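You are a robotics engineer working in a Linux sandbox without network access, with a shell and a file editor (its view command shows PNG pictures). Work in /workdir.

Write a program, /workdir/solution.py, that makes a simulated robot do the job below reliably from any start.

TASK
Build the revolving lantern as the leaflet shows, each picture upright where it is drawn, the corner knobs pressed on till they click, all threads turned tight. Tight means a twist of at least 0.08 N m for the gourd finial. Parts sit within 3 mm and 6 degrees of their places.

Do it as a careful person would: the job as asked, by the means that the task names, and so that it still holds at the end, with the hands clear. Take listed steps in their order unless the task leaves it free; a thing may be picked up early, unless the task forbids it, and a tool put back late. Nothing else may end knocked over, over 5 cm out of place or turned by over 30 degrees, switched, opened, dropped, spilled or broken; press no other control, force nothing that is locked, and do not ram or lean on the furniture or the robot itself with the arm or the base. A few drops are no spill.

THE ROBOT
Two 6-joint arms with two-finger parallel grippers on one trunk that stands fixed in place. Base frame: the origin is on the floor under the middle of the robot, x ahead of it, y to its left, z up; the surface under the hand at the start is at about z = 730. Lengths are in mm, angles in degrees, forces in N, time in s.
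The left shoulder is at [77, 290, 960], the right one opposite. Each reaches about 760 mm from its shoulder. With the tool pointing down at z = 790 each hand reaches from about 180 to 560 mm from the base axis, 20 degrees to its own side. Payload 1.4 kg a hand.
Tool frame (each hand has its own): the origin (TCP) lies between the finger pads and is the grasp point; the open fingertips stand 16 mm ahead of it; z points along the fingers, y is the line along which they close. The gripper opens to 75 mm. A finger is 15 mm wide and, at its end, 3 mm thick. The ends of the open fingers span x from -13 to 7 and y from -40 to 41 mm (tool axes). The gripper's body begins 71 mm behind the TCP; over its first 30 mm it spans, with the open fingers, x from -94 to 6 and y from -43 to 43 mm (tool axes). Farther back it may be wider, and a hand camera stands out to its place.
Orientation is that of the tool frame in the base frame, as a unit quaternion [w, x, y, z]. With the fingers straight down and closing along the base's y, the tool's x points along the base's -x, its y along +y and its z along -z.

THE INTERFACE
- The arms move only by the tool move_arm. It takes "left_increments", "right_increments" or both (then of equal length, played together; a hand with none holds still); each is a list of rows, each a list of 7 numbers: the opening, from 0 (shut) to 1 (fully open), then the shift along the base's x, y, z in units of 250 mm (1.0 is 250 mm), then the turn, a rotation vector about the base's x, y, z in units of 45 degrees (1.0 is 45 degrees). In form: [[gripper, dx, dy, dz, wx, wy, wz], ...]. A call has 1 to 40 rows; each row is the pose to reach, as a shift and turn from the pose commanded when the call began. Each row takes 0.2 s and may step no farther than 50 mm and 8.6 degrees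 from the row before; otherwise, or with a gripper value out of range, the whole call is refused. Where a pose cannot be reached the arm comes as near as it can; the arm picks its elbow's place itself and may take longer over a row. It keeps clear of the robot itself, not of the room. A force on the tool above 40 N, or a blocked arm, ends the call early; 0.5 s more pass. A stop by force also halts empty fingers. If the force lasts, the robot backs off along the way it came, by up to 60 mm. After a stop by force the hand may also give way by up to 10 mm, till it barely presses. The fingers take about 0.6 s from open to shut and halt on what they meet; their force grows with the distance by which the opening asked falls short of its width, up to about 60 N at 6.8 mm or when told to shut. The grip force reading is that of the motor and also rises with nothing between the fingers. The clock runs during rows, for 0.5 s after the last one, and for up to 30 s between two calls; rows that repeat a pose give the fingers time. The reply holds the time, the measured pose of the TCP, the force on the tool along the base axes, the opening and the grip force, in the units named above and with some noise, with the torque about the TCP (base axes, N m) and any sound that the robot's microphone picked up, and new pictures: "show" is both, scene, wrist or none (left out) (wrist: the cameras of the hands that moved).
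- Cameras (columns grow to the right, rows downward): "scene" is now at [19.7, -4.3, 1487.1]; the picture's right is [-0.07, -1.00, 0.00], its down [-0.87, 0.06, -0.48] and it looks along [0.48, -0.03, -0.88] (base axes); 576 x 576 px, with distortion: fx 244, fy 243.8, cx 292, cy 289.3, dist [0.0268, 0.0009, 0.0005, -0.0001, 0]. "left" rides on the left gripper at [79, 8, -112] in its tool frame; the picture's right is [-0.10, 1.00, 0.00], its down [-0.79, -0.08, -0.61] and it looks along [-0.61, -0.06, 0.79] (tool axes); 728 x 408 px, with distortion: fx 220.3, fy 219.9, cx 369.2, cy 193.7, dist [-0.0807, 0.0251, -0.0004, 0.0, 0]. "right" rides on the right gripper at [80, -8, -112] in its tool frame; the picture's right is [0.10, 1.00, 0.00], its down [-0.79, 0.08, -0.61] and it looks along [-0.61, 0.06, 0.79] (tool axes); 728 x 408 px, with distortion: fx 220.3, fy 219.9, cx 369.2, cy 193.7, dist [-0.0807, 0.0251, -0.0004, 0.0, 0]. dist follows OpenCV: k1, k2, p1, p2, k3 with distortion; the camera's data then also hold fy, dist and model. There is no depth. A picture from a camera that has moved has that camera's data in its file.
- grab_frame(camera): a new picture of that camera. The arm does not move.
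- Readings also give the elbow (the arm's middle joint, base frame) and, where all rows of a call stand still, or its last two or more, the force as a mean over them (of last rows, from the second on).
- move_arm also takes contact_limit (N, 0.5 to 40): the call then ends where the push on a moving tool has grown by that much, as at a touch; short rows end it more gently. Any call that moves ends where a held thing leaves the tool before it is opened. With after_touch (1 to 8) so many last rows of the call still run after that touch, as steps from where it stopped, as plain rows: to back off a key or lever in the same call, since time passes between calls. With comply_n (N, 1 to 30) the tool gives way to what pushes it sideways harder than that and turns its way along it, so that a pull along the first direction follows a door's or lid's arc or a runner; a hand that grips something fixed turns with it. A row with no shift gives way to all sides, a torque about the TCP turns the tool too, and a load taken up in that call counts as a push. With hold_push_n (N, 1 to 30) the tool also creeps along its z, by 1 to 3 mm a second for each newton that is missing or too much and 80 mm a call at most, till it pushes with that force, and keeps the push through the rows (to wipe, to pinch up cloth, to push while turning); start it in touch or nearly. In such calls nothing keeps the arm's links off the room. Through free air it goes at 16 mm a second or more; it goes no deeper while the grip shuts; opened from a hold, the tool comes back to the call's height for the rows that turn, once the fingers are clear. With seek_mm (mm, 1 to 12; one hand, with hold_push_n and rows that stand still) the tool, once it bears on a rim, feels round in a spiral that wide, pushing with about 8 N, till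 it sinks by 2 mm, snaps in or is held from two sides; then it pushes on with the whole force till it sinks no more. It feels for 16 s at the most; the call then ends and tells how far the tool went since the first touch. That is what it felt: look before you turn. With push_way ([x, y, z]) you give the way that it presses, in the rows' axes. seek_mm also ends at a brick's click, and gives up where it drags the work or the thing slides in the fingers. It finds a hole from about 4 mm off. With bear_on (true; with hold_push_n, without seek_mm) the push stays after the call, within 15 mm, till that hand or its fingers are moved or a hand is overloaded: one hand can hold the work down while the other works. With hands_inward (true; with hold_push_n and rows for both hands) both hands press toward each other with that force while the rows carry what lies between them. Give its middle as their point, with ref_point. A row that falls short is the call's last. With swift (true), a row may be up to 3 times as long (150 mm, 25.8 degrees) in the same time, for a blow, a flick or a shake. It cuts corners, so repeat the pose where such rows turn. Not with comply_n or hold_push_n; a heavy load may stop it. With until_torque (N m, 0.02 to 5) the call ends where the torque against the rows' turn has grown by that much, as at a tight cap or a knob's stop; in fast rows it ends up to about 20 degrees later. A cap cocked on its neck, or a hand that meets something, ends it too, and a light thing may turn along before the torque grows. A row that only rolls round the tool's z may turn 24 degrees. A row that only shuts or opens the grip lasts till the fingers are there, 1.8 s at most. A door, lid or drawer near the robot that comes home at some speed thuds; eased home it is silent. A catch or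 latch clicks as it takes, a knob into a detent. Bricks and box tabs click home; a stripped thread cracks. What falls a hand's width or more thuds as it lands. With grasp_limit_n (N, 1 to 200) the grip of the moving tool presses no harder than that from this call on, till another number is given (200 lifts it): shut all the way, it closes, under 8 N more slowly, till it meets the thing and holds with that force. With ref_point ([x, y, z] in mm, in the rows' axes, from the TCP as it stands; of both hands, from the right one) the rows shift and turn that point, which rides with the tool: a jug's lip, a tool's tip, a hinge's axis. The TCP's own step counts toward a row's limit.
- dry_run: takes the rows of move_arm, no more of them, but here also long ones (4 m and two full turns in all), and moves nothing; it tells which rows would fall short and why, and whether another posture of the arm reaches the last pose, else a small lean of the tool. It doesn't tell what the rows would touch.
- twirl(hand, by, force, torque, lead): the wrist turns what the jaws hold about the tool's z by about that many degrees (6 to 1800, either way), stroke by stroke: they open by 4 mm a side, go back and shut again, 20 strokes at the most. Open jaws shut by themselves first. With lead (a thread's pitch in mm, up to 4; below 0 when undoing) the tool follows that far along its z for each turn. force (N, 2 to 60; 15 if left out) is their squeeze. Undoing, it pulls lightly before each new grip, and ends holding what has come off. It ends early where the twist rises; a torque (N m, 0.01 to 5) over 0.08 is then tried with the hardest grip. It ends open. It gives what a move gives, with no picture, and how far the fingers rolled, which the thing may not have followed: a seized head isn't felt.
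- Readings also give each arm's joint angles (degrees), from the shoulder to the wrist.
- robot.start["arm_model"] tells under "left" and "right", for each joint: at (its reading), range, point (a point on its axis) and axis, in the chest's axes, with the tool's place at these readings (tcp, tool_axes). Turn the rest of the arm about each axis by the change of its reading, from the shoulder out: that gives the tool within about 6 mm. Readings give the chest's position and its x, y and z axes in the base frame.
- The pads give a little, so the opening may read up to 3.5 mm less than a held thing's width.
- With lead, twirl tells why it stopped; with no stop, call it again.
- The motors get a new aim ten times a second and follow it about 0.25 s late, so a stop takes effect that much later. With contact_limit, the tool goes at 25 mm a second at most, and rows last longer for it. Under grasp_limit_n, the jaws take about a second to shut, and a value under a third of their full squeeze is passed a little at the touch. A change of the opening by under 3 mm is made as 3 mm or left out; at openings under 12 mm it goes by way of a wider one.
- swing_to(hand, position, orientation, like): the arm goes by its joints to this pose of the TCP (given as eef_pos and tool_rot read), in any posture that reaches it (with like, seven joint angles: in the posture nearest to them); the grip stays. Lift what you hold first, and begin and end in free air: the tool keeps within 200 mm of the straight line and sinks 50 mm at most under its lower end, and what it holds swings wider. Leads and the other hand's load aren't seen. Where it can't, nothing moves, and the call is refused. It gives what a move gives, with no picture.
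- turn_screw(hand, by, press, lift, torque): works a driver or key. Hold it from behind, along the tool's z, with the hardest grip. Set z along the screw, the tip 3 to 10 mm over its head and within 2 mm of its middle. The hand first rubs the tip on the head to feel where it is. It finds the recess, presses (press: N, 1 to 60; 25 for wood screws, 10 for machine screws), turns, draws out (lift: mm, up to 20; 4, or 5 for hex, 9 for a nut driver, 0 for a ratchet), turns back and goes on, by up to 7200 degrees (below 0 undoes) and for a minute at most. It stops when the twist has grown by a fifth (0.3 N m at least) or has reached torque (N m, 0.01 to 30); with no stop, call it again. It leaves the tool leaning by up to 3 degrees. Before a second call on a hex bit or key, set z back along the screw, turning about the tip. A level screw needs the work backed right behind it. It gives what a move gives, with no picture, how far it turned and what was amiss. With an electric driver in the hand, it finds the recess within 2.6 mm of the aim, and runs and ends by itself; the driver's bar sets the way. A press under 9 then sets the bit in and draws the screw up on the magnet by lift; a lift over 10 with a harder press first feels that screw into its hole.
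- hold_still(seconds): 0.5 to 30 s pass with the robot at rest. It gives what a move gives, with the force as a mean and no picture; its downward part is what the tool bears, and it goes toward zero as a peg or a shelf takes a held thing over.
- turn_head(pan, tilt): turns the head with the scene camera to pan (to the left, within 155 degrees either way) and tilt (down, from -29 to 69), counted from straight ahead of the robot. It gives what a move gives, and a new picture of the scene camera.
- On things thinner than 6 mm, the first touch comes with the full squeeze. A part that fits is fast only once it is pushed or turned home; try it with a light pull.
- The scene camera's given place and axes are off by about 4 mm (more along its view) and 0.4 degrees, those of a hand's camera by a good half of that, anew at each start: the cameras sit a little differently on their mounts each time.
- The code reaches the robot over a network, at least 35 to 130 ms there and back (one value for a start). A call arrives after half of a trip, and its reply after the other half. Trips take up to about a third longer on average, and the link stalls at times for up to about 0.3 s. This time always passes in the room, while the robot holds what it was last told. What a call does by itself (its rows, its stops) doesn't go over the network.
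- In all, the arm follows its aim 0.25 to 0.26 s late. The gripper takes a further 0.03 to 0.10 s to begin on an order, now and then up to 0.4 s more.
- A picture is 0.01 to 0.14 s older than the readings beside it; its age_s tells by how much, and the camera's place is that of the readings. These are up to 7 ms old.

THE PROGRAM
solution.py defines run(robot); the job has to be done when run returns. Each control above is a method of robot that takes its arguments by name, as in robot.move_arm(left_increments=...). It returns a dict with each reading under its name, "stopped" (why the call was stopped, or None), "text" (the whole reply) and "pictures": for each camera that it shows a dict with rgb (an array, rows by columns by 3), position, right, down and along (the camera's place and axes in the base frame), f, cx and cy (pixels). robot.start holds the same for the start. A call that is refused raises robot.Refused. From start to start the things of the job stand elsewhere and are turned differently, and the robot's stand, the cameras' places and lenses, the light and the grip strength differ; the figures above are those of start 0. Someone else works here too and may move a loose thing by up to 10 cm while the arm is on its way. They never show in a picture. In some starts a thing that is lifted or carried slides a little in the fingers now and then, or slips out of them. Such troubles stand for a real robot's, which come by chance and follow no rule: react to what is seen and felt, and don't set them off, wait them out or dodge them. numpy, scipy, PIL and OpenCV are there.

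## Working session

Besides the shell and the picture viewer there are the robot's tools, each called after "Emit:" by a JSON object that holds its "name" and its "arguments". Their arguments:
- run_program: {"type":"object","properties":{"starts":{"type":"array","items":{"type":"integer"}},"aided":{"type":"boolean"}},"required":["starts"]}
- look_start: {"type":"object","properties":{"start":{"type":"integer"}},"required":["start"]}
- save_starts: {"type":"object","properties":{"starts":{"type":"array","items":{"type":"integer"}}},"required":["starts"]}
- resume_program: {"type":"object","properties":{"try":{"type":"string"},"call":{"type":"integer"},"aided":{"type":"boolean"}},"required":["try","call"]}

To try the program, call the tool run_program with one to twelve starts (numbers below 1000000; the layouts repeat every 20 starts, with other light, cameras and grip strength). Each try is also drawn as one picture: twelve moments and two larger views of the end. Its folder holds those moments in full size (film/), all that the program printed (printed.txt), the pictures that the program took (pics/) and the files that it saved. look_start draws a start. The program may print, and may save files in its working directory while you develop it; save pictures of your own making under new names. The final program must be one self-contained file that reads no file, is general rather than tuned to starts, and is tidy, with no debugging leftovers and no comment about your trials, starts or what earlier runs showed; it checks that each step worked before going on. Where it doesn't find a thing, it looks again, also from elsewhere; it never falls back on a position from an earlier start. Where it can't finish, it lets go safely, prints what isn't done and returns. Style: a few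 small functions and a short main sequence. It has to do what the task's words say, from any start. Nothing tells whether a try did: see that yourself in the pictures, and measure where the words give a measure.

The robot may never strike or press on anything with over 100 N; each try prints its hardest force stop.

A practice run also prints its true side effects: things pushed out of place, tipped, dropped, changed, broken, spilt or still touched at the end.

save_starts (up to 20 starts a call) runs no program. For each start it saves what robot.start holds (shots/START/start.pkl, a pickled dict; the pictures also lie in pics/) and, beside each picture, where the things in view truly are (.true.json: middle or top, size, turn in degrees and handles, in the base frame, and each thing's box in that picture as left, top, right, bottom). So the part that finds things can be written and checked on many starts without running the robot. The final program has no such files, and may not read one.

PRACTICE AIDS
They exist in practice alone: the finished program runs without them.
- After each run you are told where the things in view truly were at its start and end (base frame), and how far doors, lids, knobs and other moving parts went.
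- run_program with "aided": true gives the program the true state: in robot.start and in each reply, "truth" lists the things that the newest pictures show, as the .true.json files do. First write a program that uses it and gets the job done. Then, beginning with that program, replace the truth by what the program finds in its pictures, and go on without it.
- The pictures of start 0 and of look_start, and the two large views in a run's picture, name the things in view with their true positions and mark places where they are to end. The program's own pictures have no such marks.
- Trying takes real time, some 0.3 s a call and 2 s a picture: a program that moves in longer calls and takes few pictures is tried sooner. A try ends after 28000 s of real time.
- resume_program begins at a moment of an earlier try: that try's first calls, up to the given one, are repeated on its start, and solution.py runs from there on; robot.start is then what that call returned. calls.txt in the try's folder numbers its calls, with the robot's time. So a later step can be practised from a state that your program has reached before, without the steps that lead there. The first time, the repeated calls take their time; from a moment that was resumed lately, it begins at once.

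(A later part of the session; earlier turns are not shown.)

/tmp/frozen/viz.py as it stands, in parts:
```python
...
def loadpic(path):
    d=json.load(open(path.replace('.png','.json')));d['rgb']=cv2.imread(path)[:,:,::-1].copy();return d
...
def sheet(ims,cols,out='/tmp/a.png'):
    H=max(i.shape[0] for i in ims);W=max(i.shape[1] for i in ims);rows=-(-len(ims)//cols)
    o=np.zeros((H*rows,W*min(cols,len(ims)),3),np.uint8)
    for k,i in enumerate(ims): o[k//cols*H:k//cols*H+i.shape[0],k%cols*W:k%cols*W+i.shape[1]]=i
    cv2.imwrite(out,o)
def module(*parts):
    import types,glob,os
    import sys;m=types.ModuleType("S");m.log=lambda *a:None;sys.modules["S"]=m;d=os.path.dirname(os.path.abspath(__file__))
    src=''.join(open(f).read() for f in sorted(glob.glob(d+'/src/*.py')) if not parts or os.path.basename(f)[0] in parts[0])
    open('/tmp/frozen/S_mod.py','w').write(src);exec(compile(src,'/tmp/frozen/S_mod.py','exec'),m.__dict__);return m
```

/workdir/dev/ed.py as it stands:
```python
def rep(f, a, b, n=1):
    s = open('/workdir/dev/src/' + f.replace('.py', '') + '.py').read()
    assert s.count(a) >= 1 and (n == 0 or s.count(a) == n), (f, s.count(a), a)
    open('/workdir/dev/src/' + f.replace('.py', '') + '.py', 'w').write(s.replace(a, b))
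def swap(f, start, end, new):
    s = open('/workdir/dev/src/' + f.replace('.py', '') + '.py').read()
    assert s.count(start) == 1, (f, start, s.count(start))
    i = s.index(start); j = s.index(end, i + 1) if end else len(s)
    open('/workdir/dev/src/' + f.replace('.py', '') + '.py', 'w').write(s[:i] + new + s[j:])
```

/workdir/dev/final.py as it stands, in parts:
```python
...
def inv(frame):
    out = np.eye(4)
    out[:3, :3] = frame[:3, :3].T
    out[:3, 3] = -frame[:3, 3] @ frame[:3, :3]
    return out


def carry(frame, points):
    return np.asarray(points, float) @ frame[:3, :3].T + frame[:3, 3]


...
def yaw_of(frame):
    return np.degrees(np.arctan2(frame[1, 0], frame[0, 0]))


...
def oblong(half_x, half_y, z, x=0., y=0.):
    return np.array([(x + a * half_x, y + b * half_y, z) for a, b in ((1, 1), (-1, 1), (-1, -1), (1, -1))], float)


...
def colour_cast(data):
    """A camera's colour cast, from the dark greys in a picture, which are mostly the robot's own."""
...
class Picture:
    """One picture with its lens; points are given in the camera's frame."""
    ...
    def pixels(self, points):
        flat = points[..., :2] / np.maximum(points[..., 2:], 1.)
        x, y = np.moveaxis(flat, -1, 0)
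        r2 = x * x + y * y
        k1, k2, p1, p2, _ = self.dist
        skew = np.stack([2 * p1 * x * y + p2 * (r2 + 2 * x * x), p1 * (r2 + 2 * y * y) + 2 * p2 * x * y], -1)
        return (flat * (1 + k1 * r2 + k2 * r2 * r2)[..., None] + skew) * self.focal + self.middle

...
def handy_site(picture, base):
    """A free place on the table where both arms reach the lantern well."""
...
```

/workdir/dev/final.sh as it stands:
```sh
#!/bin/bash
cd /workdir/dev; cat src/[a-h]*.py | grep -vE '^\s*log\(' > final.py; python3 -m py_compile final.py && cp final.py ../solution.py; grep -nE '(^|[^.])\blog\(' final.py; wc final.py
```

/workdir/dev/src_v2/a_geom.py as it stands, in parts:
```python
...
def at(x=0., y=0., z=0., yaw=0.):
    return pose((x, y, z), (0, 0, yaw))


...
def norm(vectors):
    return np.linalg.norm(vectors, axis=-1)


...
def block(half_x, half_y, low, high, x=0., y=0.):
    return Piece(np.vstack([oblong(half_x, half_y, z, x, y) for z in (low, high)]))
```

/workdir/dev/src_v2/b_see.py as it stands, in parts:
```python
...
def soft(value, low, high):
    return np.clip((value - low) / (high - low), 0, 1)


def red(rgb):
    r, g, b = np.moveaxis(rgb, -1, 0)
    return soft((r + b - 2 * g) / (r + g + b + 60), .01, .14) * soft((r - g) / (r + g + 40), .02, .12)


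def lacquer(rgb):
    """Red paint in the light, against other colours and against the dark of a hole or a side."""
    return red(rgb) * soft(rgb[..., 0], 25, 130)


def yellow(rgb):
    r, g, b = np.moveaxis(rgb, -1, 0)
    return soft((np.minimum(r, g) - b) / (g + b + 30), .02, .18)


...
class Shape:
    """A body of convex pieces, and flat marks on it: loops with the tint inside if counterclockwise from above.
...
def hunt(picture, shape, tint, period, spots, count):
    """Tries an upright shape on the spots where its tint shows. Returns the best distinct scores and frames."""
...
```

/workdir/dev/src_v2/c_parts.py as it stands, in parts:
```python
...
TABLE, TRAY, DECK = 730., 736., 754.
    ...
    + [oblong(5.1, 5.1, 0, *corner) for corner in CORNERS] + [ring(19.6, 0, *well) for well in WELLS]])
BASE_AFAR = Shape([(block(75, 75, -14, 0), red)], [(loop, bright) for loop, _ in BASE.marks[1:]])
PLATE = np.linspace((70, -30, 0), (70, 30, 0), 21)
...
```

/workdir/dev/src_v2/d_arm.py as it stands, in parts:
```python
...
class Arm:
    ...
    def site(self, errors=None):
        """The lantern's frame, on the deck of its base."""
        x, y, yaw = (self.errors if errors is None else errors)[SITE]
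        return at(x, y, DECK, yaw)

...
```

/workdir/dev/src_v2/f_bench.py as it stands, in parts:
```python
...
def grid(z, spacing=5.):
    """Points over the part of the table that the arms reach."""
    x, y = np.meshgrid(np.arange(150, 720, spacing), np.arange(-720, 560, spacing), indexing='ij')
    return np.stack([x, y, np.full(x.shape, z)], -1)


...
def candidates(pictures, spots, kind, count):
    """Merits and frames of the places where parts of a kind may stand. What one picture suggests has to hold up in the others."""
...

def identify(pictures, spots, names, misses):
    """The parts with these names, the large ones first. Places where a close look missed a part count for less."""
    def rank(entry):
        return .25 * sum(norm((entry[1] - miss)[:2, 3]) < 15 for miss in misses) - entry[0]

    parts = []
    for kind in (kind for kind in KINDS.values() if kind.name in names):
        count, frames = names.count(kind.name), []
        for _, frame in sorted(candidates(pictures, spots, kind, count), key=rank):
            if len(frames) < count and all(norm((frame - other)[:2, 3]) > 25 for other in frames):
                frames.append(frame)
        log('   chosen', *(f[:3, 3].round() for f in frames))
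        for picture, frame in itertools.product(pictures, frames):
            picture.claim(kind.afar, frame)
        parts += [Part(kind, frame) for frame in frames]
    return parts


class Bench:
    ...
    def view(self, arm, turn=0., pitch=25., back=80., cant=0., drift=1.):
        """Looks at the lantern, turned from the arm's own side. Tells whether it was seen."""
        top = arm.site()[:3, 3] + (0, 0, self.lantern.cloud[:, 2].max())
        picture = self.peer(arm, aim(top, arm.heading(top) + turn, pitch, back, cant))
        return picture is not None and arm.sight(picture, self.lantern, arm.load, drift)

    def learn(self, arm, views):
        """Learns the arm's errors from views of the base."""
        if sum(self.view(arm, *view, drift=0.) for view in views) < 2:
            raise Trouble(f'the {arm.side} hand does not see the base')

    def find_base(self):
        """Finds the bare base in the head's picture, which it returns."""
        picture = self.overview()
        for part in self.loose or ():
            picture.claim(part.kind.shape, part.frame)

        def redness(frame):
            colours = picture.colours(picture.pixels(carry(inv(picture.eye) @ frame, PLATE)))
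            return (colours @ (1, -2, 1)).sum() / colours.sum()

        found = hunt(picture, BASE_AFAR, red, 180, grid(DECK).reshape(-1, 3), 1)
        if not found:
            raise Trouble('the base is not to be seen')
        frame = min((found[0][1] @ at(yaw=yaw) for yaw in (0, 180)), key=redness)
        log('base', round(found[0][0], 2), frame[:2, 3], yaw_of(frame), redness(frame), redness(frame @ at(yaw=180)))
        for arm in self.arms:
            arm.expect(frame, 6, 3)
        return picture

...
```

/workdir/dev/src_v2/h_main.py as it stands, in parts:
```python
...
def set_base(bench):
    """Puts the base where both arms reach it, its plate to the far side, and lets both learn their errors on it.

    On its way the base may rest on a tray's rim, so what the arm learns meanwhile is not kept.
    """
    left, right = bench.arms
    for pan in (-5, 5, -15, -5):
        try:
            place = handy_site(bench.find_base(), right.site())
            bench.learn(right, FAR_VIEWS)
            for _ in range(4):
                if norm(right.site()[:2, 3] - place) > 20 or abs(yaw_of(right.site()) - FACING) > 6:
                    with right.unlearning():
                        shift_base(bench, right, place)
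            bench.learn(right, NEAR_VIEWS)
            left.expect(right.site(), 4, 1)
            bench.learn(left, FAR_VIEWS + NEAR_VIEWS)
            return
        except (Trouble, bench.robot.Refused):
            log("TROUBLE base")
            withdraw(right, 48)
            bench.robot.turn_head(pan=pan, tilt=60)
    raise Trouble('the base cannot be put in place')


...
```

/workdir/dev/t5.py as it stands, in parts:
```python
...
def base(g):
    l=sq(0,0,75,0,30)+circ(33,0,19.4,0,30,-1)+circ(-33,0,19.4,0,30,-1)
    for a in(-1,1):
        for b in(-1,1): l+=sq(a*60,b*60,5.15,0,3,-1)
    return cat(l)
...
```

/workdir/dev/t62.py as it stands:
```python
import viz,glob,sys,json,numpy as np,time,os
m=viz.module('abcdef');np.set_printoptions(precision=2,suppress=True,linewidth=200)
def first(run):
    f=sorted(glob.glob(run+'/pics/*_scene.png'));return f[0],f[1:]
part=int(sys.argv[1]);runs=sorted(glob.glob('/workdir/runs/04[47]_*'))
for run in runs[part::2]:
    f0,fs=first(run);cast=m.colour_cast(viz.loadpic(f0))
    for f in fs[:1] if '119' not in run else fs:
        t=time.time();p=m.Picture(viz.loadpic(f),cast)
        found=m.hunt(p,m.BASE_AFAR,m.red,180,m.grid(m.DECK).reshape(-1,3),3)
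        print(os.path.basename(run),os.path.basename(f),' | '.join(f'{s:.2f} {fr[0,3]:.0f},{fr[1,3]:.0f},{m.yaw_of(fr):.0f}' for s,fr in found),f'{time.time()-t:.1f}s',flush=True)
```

View /tmp/b.png

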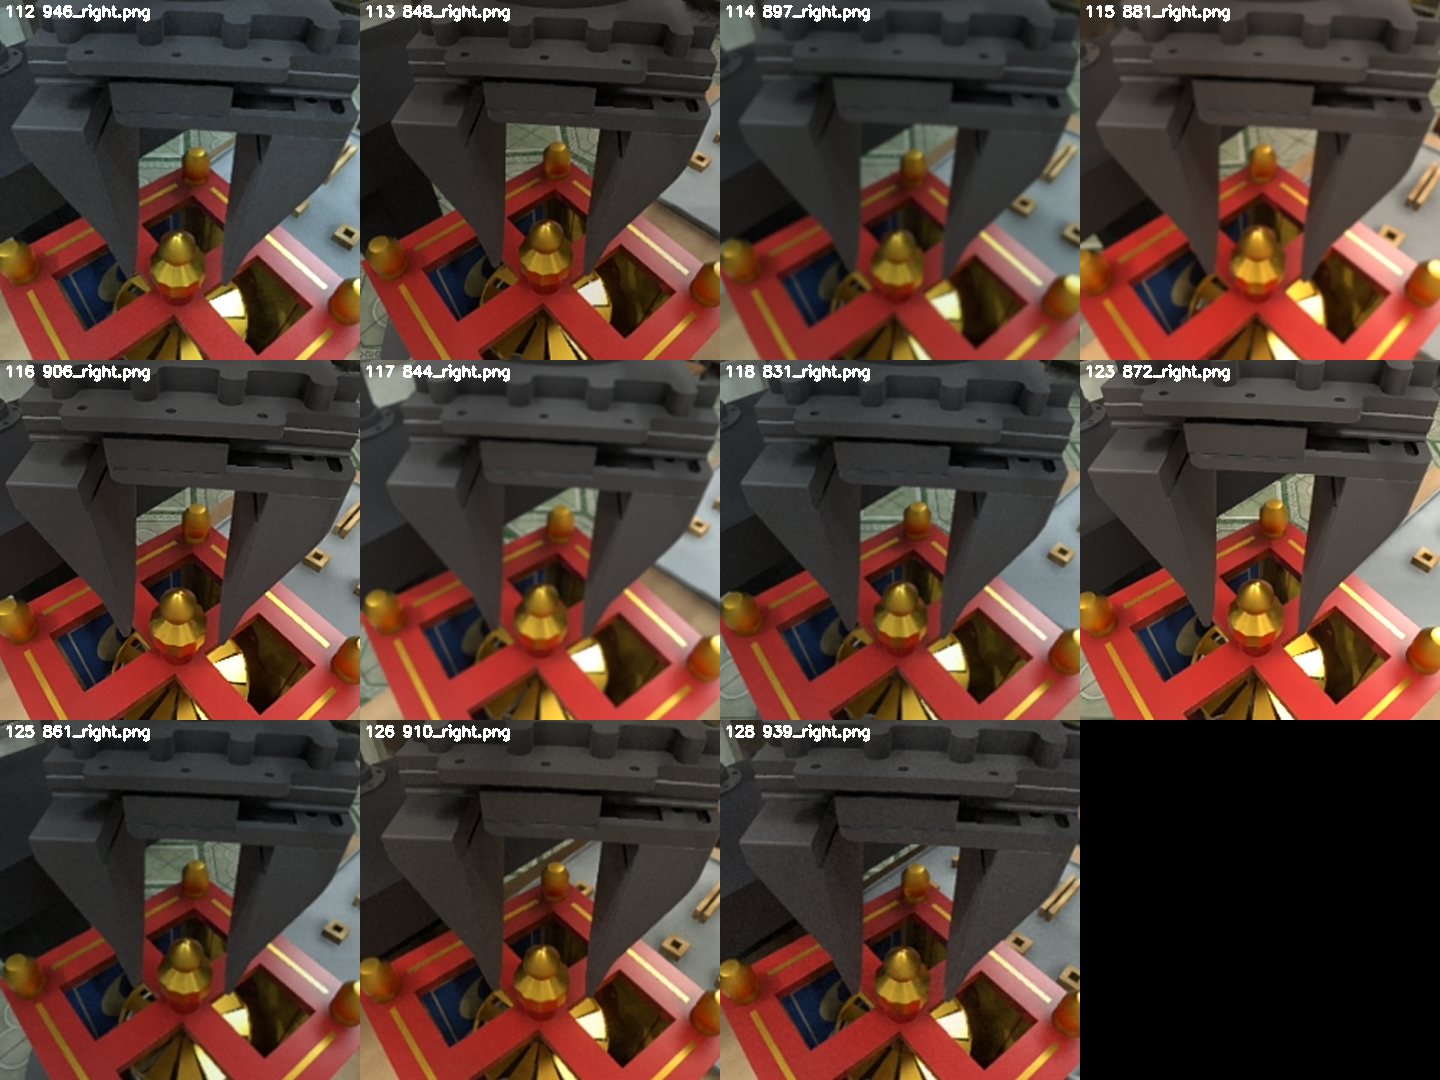

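```bash
cd /workdir/dev; ls src; python3 - <<'E'
from ed import *
import glob
f=[x for x in glob.glob('src/*.py') if 'def lacquer' in open(x).read()][0][4:]
rep(f,'''def yellow(rgb):''','''def gleam(rgb):
    """Red paint, or the white glare on it."""
    return np.maximum(red(rgb), soft(rgb.min(-1), 140, 180))


def yellow(rgb):''')
rep('f_bench','''def identify(pictures, spots, names, misses):
    """The parts with these names, the large ones first. Places where a close look missed a part count for less."""
    def rank(entry):
        return .25 * sum(norm((entry[1] - miss)[:2, 3]) < 15 for miss in misses) - entry[0]

    parts = []
''','''def ranked(found, misses):
    """The frames from pairs of a merit and a frame, the best first. Places where a close look has missed count for less."""
    def rank(entry):
        return .25 * sum(norm((entry[1] - miss)[:2, 3]) < 15 for miss in misses) - entry[0]

    return [frame for _, frame in sorted(found, key=rank)]


def identify(pictures, spots, names, misses):
    """The parts with these names, the large ones first."""
    parts = []
''')
rep('f_bench','for _, frame in sorted(candidates(pictures, spots, kind, count), key=rank):','for frame in ranked(candidates(pictures, spots, kind, count), misses):')
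rep('f_bench','''        """Learns the arm's errors from views of the base."""
        if sum(self.view(arm, *view, drift=0.) for view in views) < 2:
''','''        """Learns the arm's errors from views of the base, if more than one of them shows it."""
        known = arm.errors.copy(), arm.spread.copy()
        if sum(self.view(arm, *view, drift=0.) for view in views) < 2:
            arm.errors, arm.spread = known
            self.misses.append(arm.site())
''')
rep('f_bench','''found = hunt(picture, BASE_AFAR, red, 180, grid(DECK).reshape(-1, 3), 1)''','''found = ranked(hunt(picture, BASE_AFAR, gleam, 180, grid(DECK).reshape(-1, 3), 4), self.misses)''')
rep('f_bench','''frame = min((found[0][1] @ at(yaw=yaw)''','''frame = min((found[0] @ at(yaw=yaw)''')
rep('f_bench','''log('base', round(found[0][0], 2), frame''','''log('base', frame''')
rep('h_main','for pan in (-5, 5, -15, -5):','for pan in (-5, 5, -15) * 2:')
E
sed -i 's/m.BASE_AFAR,m.red,180/m.BASE_AFAR,m.gleam,180/' t62.py
(OMP_NUM_THREADS=1 timeout 300 python3 t62.py 0 > /tmp/o0 2>&1 & OMP_NUM_THREADS=1 timeout 300 python3 t62.py 1 > /tmp/o1 2>&1; wait); sort /tmp/o0 /tmp/o1
```

```text
a_geom.py
b_see.py
c_parts.py
d_arm.py
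e_hand.py
f_bench.py
g_steps.py
h_main.py
044_start100 004_scene.png 0.48 404,-86,96 | 0.27 426,-441,-0 | 0.15 425,553,71 6.8s
044_start101 004_scene.png 0.49 352,-113,84 | 0.36 426,-436,90 | 0.15 434,-399,150 6.4s
044_start102 004_scene.png 0.44 374,-129,170 | 0.24 476,-484,90 | 0.14 474,511,71 5.7s
044_start103 004_scene.png 0.47 518,-14,7 | 0.24 523,-439,-1 | 0.15 529,555,74 4.6s
044_start104 004_scene.png 0.50 374,-149,90 | 0.28 482,-534,91 | 0.14 400,512,41 7.3s
044_start105 004_scene.png 0.56 558,-78,155 | 0.31 561,-453,-1 | 0.19 527,427,148 5.7s
044_start106 004_scene.png 0.44 259,-160,116 | 0.35 379,-497,89 | 0.18 701,-240,35 7.9s
044_start107 004_scene.png 0.53 506,-172,103 | 0.32 526,-529,0 | 0.14 445,514,39 6.4s
044_start108 004_scene.png 0.50 344,-144,108 | 0.34 379,-495,90 | 0.16 717,-223,31 7.2s
044_start109 004_scene.png 0.51 513,-107,74 | 0.26 529,-474,2 | 0.13 542,507,69 6.0s
044_start110 004_scene.png 0.46 421,18,134 | 0.24 483,-380,2 | 0.17 549,535,113 5.5s
044_start111 004_scene.png 0.48 470,-112,153 | 0.25 480,-472,93 | 0.16 399,562,40 6.3s
047_start112 004_scene.png 0.52 399,-159,150 | 0.30 421,-494,91 | 0.17 394,-214,21 7.2s
047_start113 004_scene.png 0.52 530,18,45 | 0.33 588,-344,-1 | 0.12 315,-672,138 4.2s
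047_start114 004_scene.png 0.52 440,-66,162 | 0.28 429,-442,89 | 0.14 436,556,76 7.6s
047_start115 004_scene.png 0.52 461,-115,106 | 0.34 480,-534,91 | 0.18 419,-154,157 6.6s
047_start116 004_scene.png 0.49 337,-33,43 | 0.31 423,-388,1 | 0.19 352,414,162 7.9s
047_start117 004_scene.png 0.48 472,-14,140 | 0.24 488,-353,1 | 0.17 373,403,17 5.2s
047_start118 004_scene.png 0.47 495,-86,164 | 0.24 543,-443,1 | 0.16 507,553,62 5.5s
047_start119 004_scene.png 0.49 426,-56,124 | 0.30 486,-439,0 | 0.13 488,558,77 8.8s
047_start119 019_scene.png 0.49 426,-56,124 | 0.34 486,-441,-0 | 0.15 485,558,73 8.8s
047_start119 021_scene.png 0.49 426,-56,124 | 0.33 486,-441,-0 | 0.15 485,558,73 8.1s
047_start119 036_scene.png 0.49 426,-55,124 | 0.31 486,-439,0 | 0.16 488,558,77 8.6s
047_start119 038_scene.png 0.49 426,-55,124 | 0.31 488,-438,1 | 0.16 500,554,79 7.9s
047_start119 053_scene.png 0.48 425,-59,125 | 0.31 487,-442,1 | 0.14 477,558,71 7.7s
047_start119 055_scene.png 0.48 425,-59,125 | 0.30 487,-442,1 | 0.14 476,558,73 7.1s
047_start119 070_scene.png 0.49 426,-56,124 | 0.33 486,-441,-0 | 0.15 485,558,74 7.2s
047_start123 004_scene.png 0.53 517,-13,9 | 0.29 521,-441,-0 | 0.16 480,426,151 5.5s
047_start125 004_scene.png 0.54 567,-85,154 | 0.29 576,-466,89 | 0.17 531,415,149 4.9s
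047_start126 004_scene.png 0.41 261,-153,115 | 0.28 376,-494,89 | 0.15 390,513,74 7.0s
047_start128 004_scene.png 0.48 348,-152,108 | 0.33 383,-500,90 | 0.12 385,507,74 7.8s
```

```bash
cd /workdir/dev; ./final.sh; cp final.py final_v3.py; awk 'length>130{print FILENAME": "FNR": "length}' final.py; diff final_v2.py final_v3.py; for d in /workdir/runs/047_*; do echo $(basename $d) $(ls $d/pics | grep scene.png | tr '\n' ' '); done
cat > t63.py <<'E'
import viz,glob,sys,json,numpy as np,time,os,cv2
m=viz.module('abcdefgh');np.set_printoptions(precision=2,suppress=True,linewidth=200)
cases=[('047_start119',(426,-56,124)),('044_start106',(259,-160,116)),('047_start126',(261,-153,115)),('047_start116',(337,-33,43))]
ims=[]
for run,(x,y,yaw) in cases[int(sys.argv[1])::2]:
    fs=sorted(glob.glob('/workdir/runs/'+run+'/pics/*_scene.png'));cast=m.colour_cast(viz.loadpic(fs[0]))
    for amp in (0,160,300):
        d=viz.loadpic(fs[1]);p=m.Picture(d,cast);fr=m.at(x,y,m.DECK,yaw)
        px=p.pixels(m.carry(m.inv(p.eye)@fr,m.oblong(75,75,0)));mask=np.zeros((576,576),'f4');cv2.fillConvexPoly(mask,(px*16).astype('i4'),1.,8,4);mask=cv2.GaussianBlur(mask,(0,0),.7)
        yy,xx=np.mgrid[:576,:576];c=px.mean(0);g=np.exp(-((xx-c[0])**2+(yy-c[1])**2)/2/22**2)*mask*m.red(p.rgb).clip(0,.3)/.3
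        d['rgb']=(d['rgb']+amp*g[...,None]).clip(0,255).astype('u1');p=m.Picture(d,cast)
        found=m.hunt(p,m.BASE_AFAR,m.gleam,180,m.grid(m.DECK).reshape(-1,3),4)
        def redness(frame):
            colours = p.colours(p.pixels(m.carry(m.inv(p.eye) @ frame, m.PLATE)))
            return (colours @ (1, -2, 1)).sum() / colours.sum()
        print(run,amp,' | '.join(f'{s:.2f} {fr[0,3]:.0f},{fr[1,3]:.0f},{m.yaw_of(fr):.0f}' for s,fr in found),[round(float(redness(found[0][1]@m.at(yaw=a))),3) for a in (0,180)],m.handy_site(p,found[0][1]),flush=True)
E
(OMP_NUM_THREADS=1 timeout 300 python3 t63.py 0 > /tmp/o0 2>&1 & OMP_NUM_THREADS=1 timeout 300 python3 t63.py 1 > /tmp/o1 2>&1; wait); cat /tmp/o0 /tmp/o1
```

```text
 1764 10883 87096 final.py
135a136,140
> def gleam(rgb):
>     """Red paint, or the white glare on it."""
>     return np.maximum(red(rgb), soft(rgb.min(-1), 140, 180))
> 
> 
1094,1095c1099,1100
< def identify(pictures, spots, names, misses):
<     """The parts with these names, the large ones first. Places where a close look missed a part count for less."""
---
> def ranked(found, misses):
>     """The frames from pairs of a merit and a frame, the best first. Places where a close look has missed count for less."""
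1098a1104,1108
>     return [frame for _, frame in sorted(found, key=rank)]
> 
> 
> def identify(pictures, spots, names, misses):
>     """The parts with these names, the large ones first."""
1102c1112
<         for _, frame in sorted(candidates(pictures, spots, kind, count), key=rank):
---
>         for frame in ranked(candidates(pictures, spots, kind, count), misses):
1196c1206,1207
<         """Learns the arm's errors from views of the base."""
---
>         """Learns the arm's errors from views of the base, if more than one of them shows it."""
>         known = arm.errors.copy(), arm.spread.copy()
1197a1209,1210
>             arm.errors, arm.spread = known
>             self.misses.append(arm.site())
1210c1223
<         found = hunt(picture, BASE_AFAR, red, 180, grid(DECK).reshape(-1, 3), 1)
---
>         found = ranked(hunt(picture, BASE_AFAR, gleam, 180, grid(DECK).reshape(-1, 3), 4), self.misses)
1213c1226
<         frame = min((found[0][1] @ at(yaw=yaw) for yaw in (0, 180)), key=redness)
---
>         frame = min((found[0] @ at(yaw=yaw) for yaw in (0, 180)), key=redness)
1646c1659
<     for pan in (-5, 5, -15, -5):
---
>     for pan in (-5, 5, -15) * 2:
047_start112 000_scene.png 004_scene.png 069_scene.png
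047_start113 000_scene.png 004_scene.png 093_scene.png
047_start114 000_scene.png 004_scene.png 069_scene.png
047_start115 000_scene.png 004_scene.png 069_scene.png
047_start116 000_scene.png 004_scene.png 069_scene.png 569_scene.png
047_start117 000_scene.png 004_scene.png 072_scene.png
047_start118 000_scene.png 004_scene.png 069_scene.png
047_start119 000_scene.png 004_scene.png 019_scene.png 021_scene.png 036_scene.png 038_scene.png 053_scene.png 055_scene.png 070_scene.png
047_start123 000_scene.png 004_scene.png 071_scene.png
047_start125 000_scene.png 004_scene.png 070_scene.png
047_start126 000_scene.png 004_scene.png 024_scene.png 027_scene.png 092_scene.png
047_start128 000_scene.png 004_scene.png 069_scene.png 541_scene.png
047_start119 0 0.49 426,-56,124 | 0.30 486,-439,0 | 0.13 488,558,77 | 0.13 355,-94,44 [0.043, -0.038] [350. -55.]
047_start119 160 0.30 486,-439,0 | 0.25 426,-56,124 | 0.13 488,558,77 | 0.12 514,511,1 [0.299, 0.331] [ 495. -430.]
047_start119 300 0.30 486,-439,0 | 0.14 450,479,24 | 0.13 488,558,77 | 0.12 514,511,1 [0.299, 0.331] [440. -55.]
047_start126 0 0.41 261,-153,115 | 0.28 376,-494,89 | 0.15 390,513,74 | 0.15 328,548,50 [-0.044, 0.234] [350. -55.]
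047_start126 160 0.28 376,-494,89 | 0.24 259,-153,115 | 0.15 390,513,74 | 0.15 328,548,50 [0.32, 0.244] [ 155. -385.]
047_start126 300 0.28 376,-494,89 | 0.15 390,513,74 | 0.15 359,524,56 | 0.15 328,548,50 [0.32, 0.244] [ 155. -385.]
044_start106 0 0.44 259,-160,116 | 0.35 379,-497,89 | 0.19 693,-177,149 | 0.18 701,-240,35 [-0.05, 0.257] [350. -55.]
044_start106 160 0.35 379,-497,89 | 0.33 259,-160,115 | 0.19 693,-177,149 | 0.18 701,-240,35 [0.354, 0.347] [ 155. -395.]
044_start106 300 0.35 379,-497,89 | 0.19 693,-177,149 | 0.19 256,-158,115 | 0.18 701,-240,35 [0.354, 0.347] [ 155. -395.]
047_start116 0 0.49 337,-33,43 | 0.31 423,-388,1 | 0.19 352,414,162 | 0.15 477,511,5 [-0.016, 0.082] [350. -55.]
047_start116 160 0.31 423,-388,1 | 0.19 352,414,162 | 0.16 383,489,21 | 0.15 477,511,5 [0.292, 0.339] [ 190. -295.]
047_start116 300 0.31 423,-388,1 | 0.19 352,414,162 | 0.16 383,489,21 | 0.15 477,511,5 [0.292, 0.339] [ 190. -295.]
```

```bash
cd /workdir/dev; python3 - <<'E'
from ed import *
rep('b_see','''    return np.maximum(red(rgb), soft(rgb.min(-1), 140, 180))''','''    return np.maximum(red(rgb), soft(rgb.min(-1), 140, 180) * soft(rgb.min(-1) / (rgb.max(-1) + 1), .68, .8))''')
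rep('c_parts','BASE_AFAR = Shape([(block(75, 75, -14, 0), red)]','BASE_AFAR = Shape([(block(75, 75, -14, 0), gleam)]')
E
(OMP_NUM_THREADS=1 timeout 300 python3 t63.py 0 > /tmp/o0 2>&1 & OMP_NUM_THREADS=1 timeout 300 python3 t63.py 1 > /tmp/o1 2>&1; wait); cat /tmp/o0 /tmp/o1; 
(OMP_NUM_THREADS=1 timeout 300 python3 t62.py 0 > /tmp/o0 2>&1 & OMP_NUM_THREADS=1 timeout 300 python3 t62.py 1 > /tmp/o1 2>&1; wait); sort /tmp/o0 /tmp/o1
python3 - <<'E'
import glob,cv2,numpy as np,viz,os
ims=[]
for f in sorted(glob.glob('/workdir/runs/047_start126/pics/0[0-4]*.png'))[3:15]:
    im=cv2.imread(f)
    im=cv2.rotate(im,cv2.ROTATE_180) if 'scene' not in f else cv2.resize(im[130:334,110:474],None,fx=2,fy=2)
    im=cv2.resize(im,None,fx=.55,fy=.55,interpolation=cv2.INTER_AREA);cv2.putText(im,os.path.basename(f),(4,16),0,.5,(255,255,255),2);ims.append(im)
viz.sheet(ims,4,'/tmp/b.png')
E
```

```text
047_start119 0 0.55 426,-56,124 | 0.23 484,-441,-1 | 0.17 411,-419,173 | 0.13 488,558,77 [0.043, -0.038] [350. -55.]
047_start119 160 0.38 426,-56,124 | 0.23 484,-441,-1 | 0.14 360,-102,34 | 0.13 488,558,77 [0.002, -0.038] [350. -55.]
047_start119 300 0.25 426,-56,124 | 0.23 484,-441,-1 | 0.13 360,-102,34 | 0.13 488,558,77 [-0.001, -0.038] [350. -55.]
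047_start126 0 0.45 261,-153,115 | 0.26 376,-494,89 | 0.15 390,513,74 | 0.15 328,548,50 [-0.044, 0.234] [350. -55.]
047_start126 160 0.32 259,-153,115 | 0.26 376,-494,89 | 0.15 390,513,74 | 0.15 328,548,50 [-0.05, 0.063] [350. -55.]
047_start126 300 0.26 376,-494,89 | 0.24 261,-153,115 | 0.15 390,513,74 | 0.15 328,548,50 [0.32, 0.244] [ 155. -385.]
044_start106 0 0.46 258,-159,115 | 0.33 379,-499,90 | 0.19 693,-178,148 | 0.18 701,-240,35 [-0.054, 0.273] [350. -55.]
044_start106 160 0.38 257,-161,115 | 0.33 379,-499,90 | 0.19 693,-178,148 | 0.18 701,-240,35 [-0.049, 0.124] [350. -55.]
044_start106 300 0.33 379,-499,90 | 0.29 257,-161,115 | 0.19 693,-178,148 | 0.18 701,-240,35 [0.353, 0.325] [ 375. -495.]
047_start116 0 0.52 337,-33,43 | 0.27 424,-389,2 | 0.19 352,414,162 | 0.15 477,511,5 [-0.016, 0.082] [350. -55.]
047_start116 160 0.40 337,-33,43 | 0.27 424,-389,2 | 0.19 352,414,162 | 0.15 477,511,5 [-0.016, 0.001] [350. -55.]
047_start116 300 0.27 338,-34,42 | 0.27 424,-389,2 | 0.19 352,414,162 | 0.15 477,511,5 [-0.015, 0.001] [350. -55.]
044_start100 004_scene.png 0.50 404,-86,96 | 0.25 426,-441,-0 | 0.15 425,553,71 5.7s
044_start101 004_scene.png 0.53 352,-113,84 | 0.35 426,-436,90 | 0.22 717,92,97 5.3s
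044_start102 004_scene.png 0.47 374,-129,172 | 0.23 476,-484,90 | 0.14 474,511,71 5.1s
044_start103 004_scene.png 0.47 518,-14,7 | 0.23 523,-439,-1 | 0.15 529,555,74 4.2s
044_start104 004_scene.png 0.54 374,-149,90 | 0.25 483,-535,90 | 0.14 400,512,41 5.9s
044_start105 004_scene.png 0.56 558,-78,155 | 0.27 561,-453,-1 | 0.19 527,427,148 4.9s
044_start106 004_scene.png 0.46 258,-159,115 | 0.33 379,-499,90 | 0.18 701,-240,35 5.7s
044_start107 004_scene.png 0.55 505,-172,104 | 0.30 526,-529,91 | 0.14 445,514,39 4.8s
044_start108 004_scene.png 0.52 345,-146,107 | 0.33 379,-495,90 | 0.21 667,44,92 5.4s
044_start109 004_scene.png 0.51 513,-107,74 | 0.24 529,-474,2 | 0.13 542,507,69 4.3s
044_start110 004_scene.png 0.49 422,18,135 | 0.22 483,-380,2 | 0.17 549,535,113 4.7s
044_start111 004_scene.png 0.48 470,-112,153 | 0.24 479,-472,93 | 0.16 399,562,40 4.7s
047_start112 004_scene.png 0.53 399,-159,150 | 0.27 421,-494,91 | 0.17 395,-214,23 5.9s
047_start113 004_scene.png 0.54 530,18,45 | 0.30 590,-343,0 | 0.18 509,72,174 3.5s
047_start114 004_scene.png 0.52 440,-66,162 | 0.25 431,-441,90 | 0.14 436,556,76 5.6s
047_start115 004_scene.png 0.54 461,-115,106 | 0.31 480,-534,91 | 0.18 419,-154,157 5.3s
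047_start116 004_scene.png 0.52 337,-33,43 | 0.27 424,-389,2 | 0.19 352,414,162 5.7s
047_start117 004_scene.png 0.50 472,-14,140 | 0.24 489,-354,-0 | 0.17 373,403,17 4.1s
047_start118 004_scene.png 0.47 495,-86,164 | 0.23 543,-443,1 | 0.16 507,553,62 4.1s
047_start119 004_scene.png 0.55 426,-56,124 | 0.23 484,-441,-1 | 0.13 488,558,77 6.2s
047_start119 019_scene.png 0.55 426,-56,124 | 0.25 488,-440,90 | 0.15 485,558,73 6.3s
047_start119 021_scene.png 0.55 426,-56,124 | 0.26 488,-440,90 | 0.15 485,558,73 6.4s
047_start119 036_scene.png 0.54 427,-56,125 | 0.25 486,-439,90 | 0.16 488,558,77 7.0s
047_start119 038_scene.png 0.54 427,-56,125 | 0.26 486,-439,90 | 0.16 500,554,79 6.4s
047_start119 053_scene.png 0.54 426,-56,124 | 0.23 487,-442,1 | 0.14 477,558,71 7.4s
047_start119 055_scene.png 0.54 425,-59,125 | 0.24 487,-442,1 | 0.14 476,558,73 6.9s
047_start119 070_scene.png 0.55 426,-56,124 | 0.24 488,-440,90 | 0.15 485,558,74 6.8s
047_start123 004_scene.png 0.53 517,-13,9 | 0.28 521,-441,-0 | 0.16 480,426,151 4.6s
047_start125 004_scene.png 0.54 567,-85,154 | 0.24 575,-464,-1 | 0.17 531,415,149 4.7s
047_start126 004_scene.png 0.45 261,-153,115 | 0.26 376,-494,89 | 0.15 390,513,74 6.3s
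047_start128 004_scene.png 0.51 348,-152,108 | 0.23 383,-500,90 | 0.14 314,555,46 7.4s
```

View /tmp/b.png

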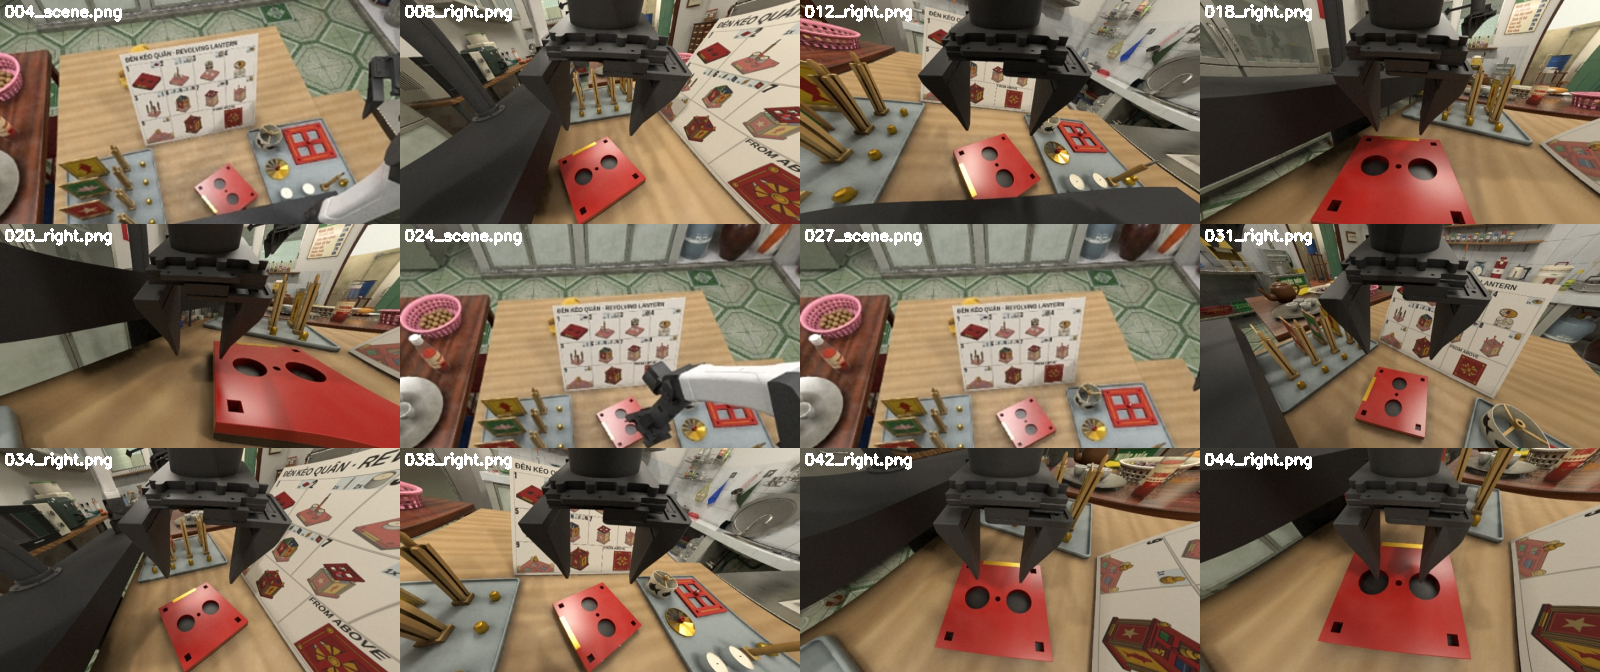

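```bash
cd /workdir/dev; ./final.sh; cp final.py final_v3.py; cp -r src src_v3; awk 'length>130{print FILENAME": "FNR": "length}' final.py; diff final_v2.py final_v3.py | head -20; timeout 100 python3 -c "
import importlib.util,sys
s=importlib.util.spec_from_file_location('sol','/workdir/solution.py');m=importlib.util.module_from_spec(s);sys.modules['sol']=m;s.loader.exec_module(m);print('ok')"
```

```text
 1764 10891 87147 final.py
135a136,140
> def gleam(rgb):
>     """Red paint, or the white glare on it."""
>     return np.maximum(red(rgb), soft(rgb.min(-1), 140, 180) * soft(rgb.min(-1) / (rgb.max(-1) + 1), .68, .8))
> 
> 
476c481
< BASE_AFAR = Shape([(block(75, 75, -14, 0), red)], [(loop, bright) for loop, _ in BASE.marks[1:]])
---
> BASE_AFAR = Shape([(block(75, 75, -14, 0), gleam)], [(loop, bright) for loop, _ in BASE.marks[1:]])
1094,1095c1099,1100
< def identify(pictures, spots, names, misses):
<     """The parts with these names, the large ones first. Places where a close look missed a part count for less."""
---
> def ranked(found, misses):
>     """The frames from pairs of a merit and a frame, the best first. Places where a close look has missed count for less."""
1098a1104,1108
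>     return [frame for _, frame in sorted(found, key=rank)]
> 
> 
ok
```

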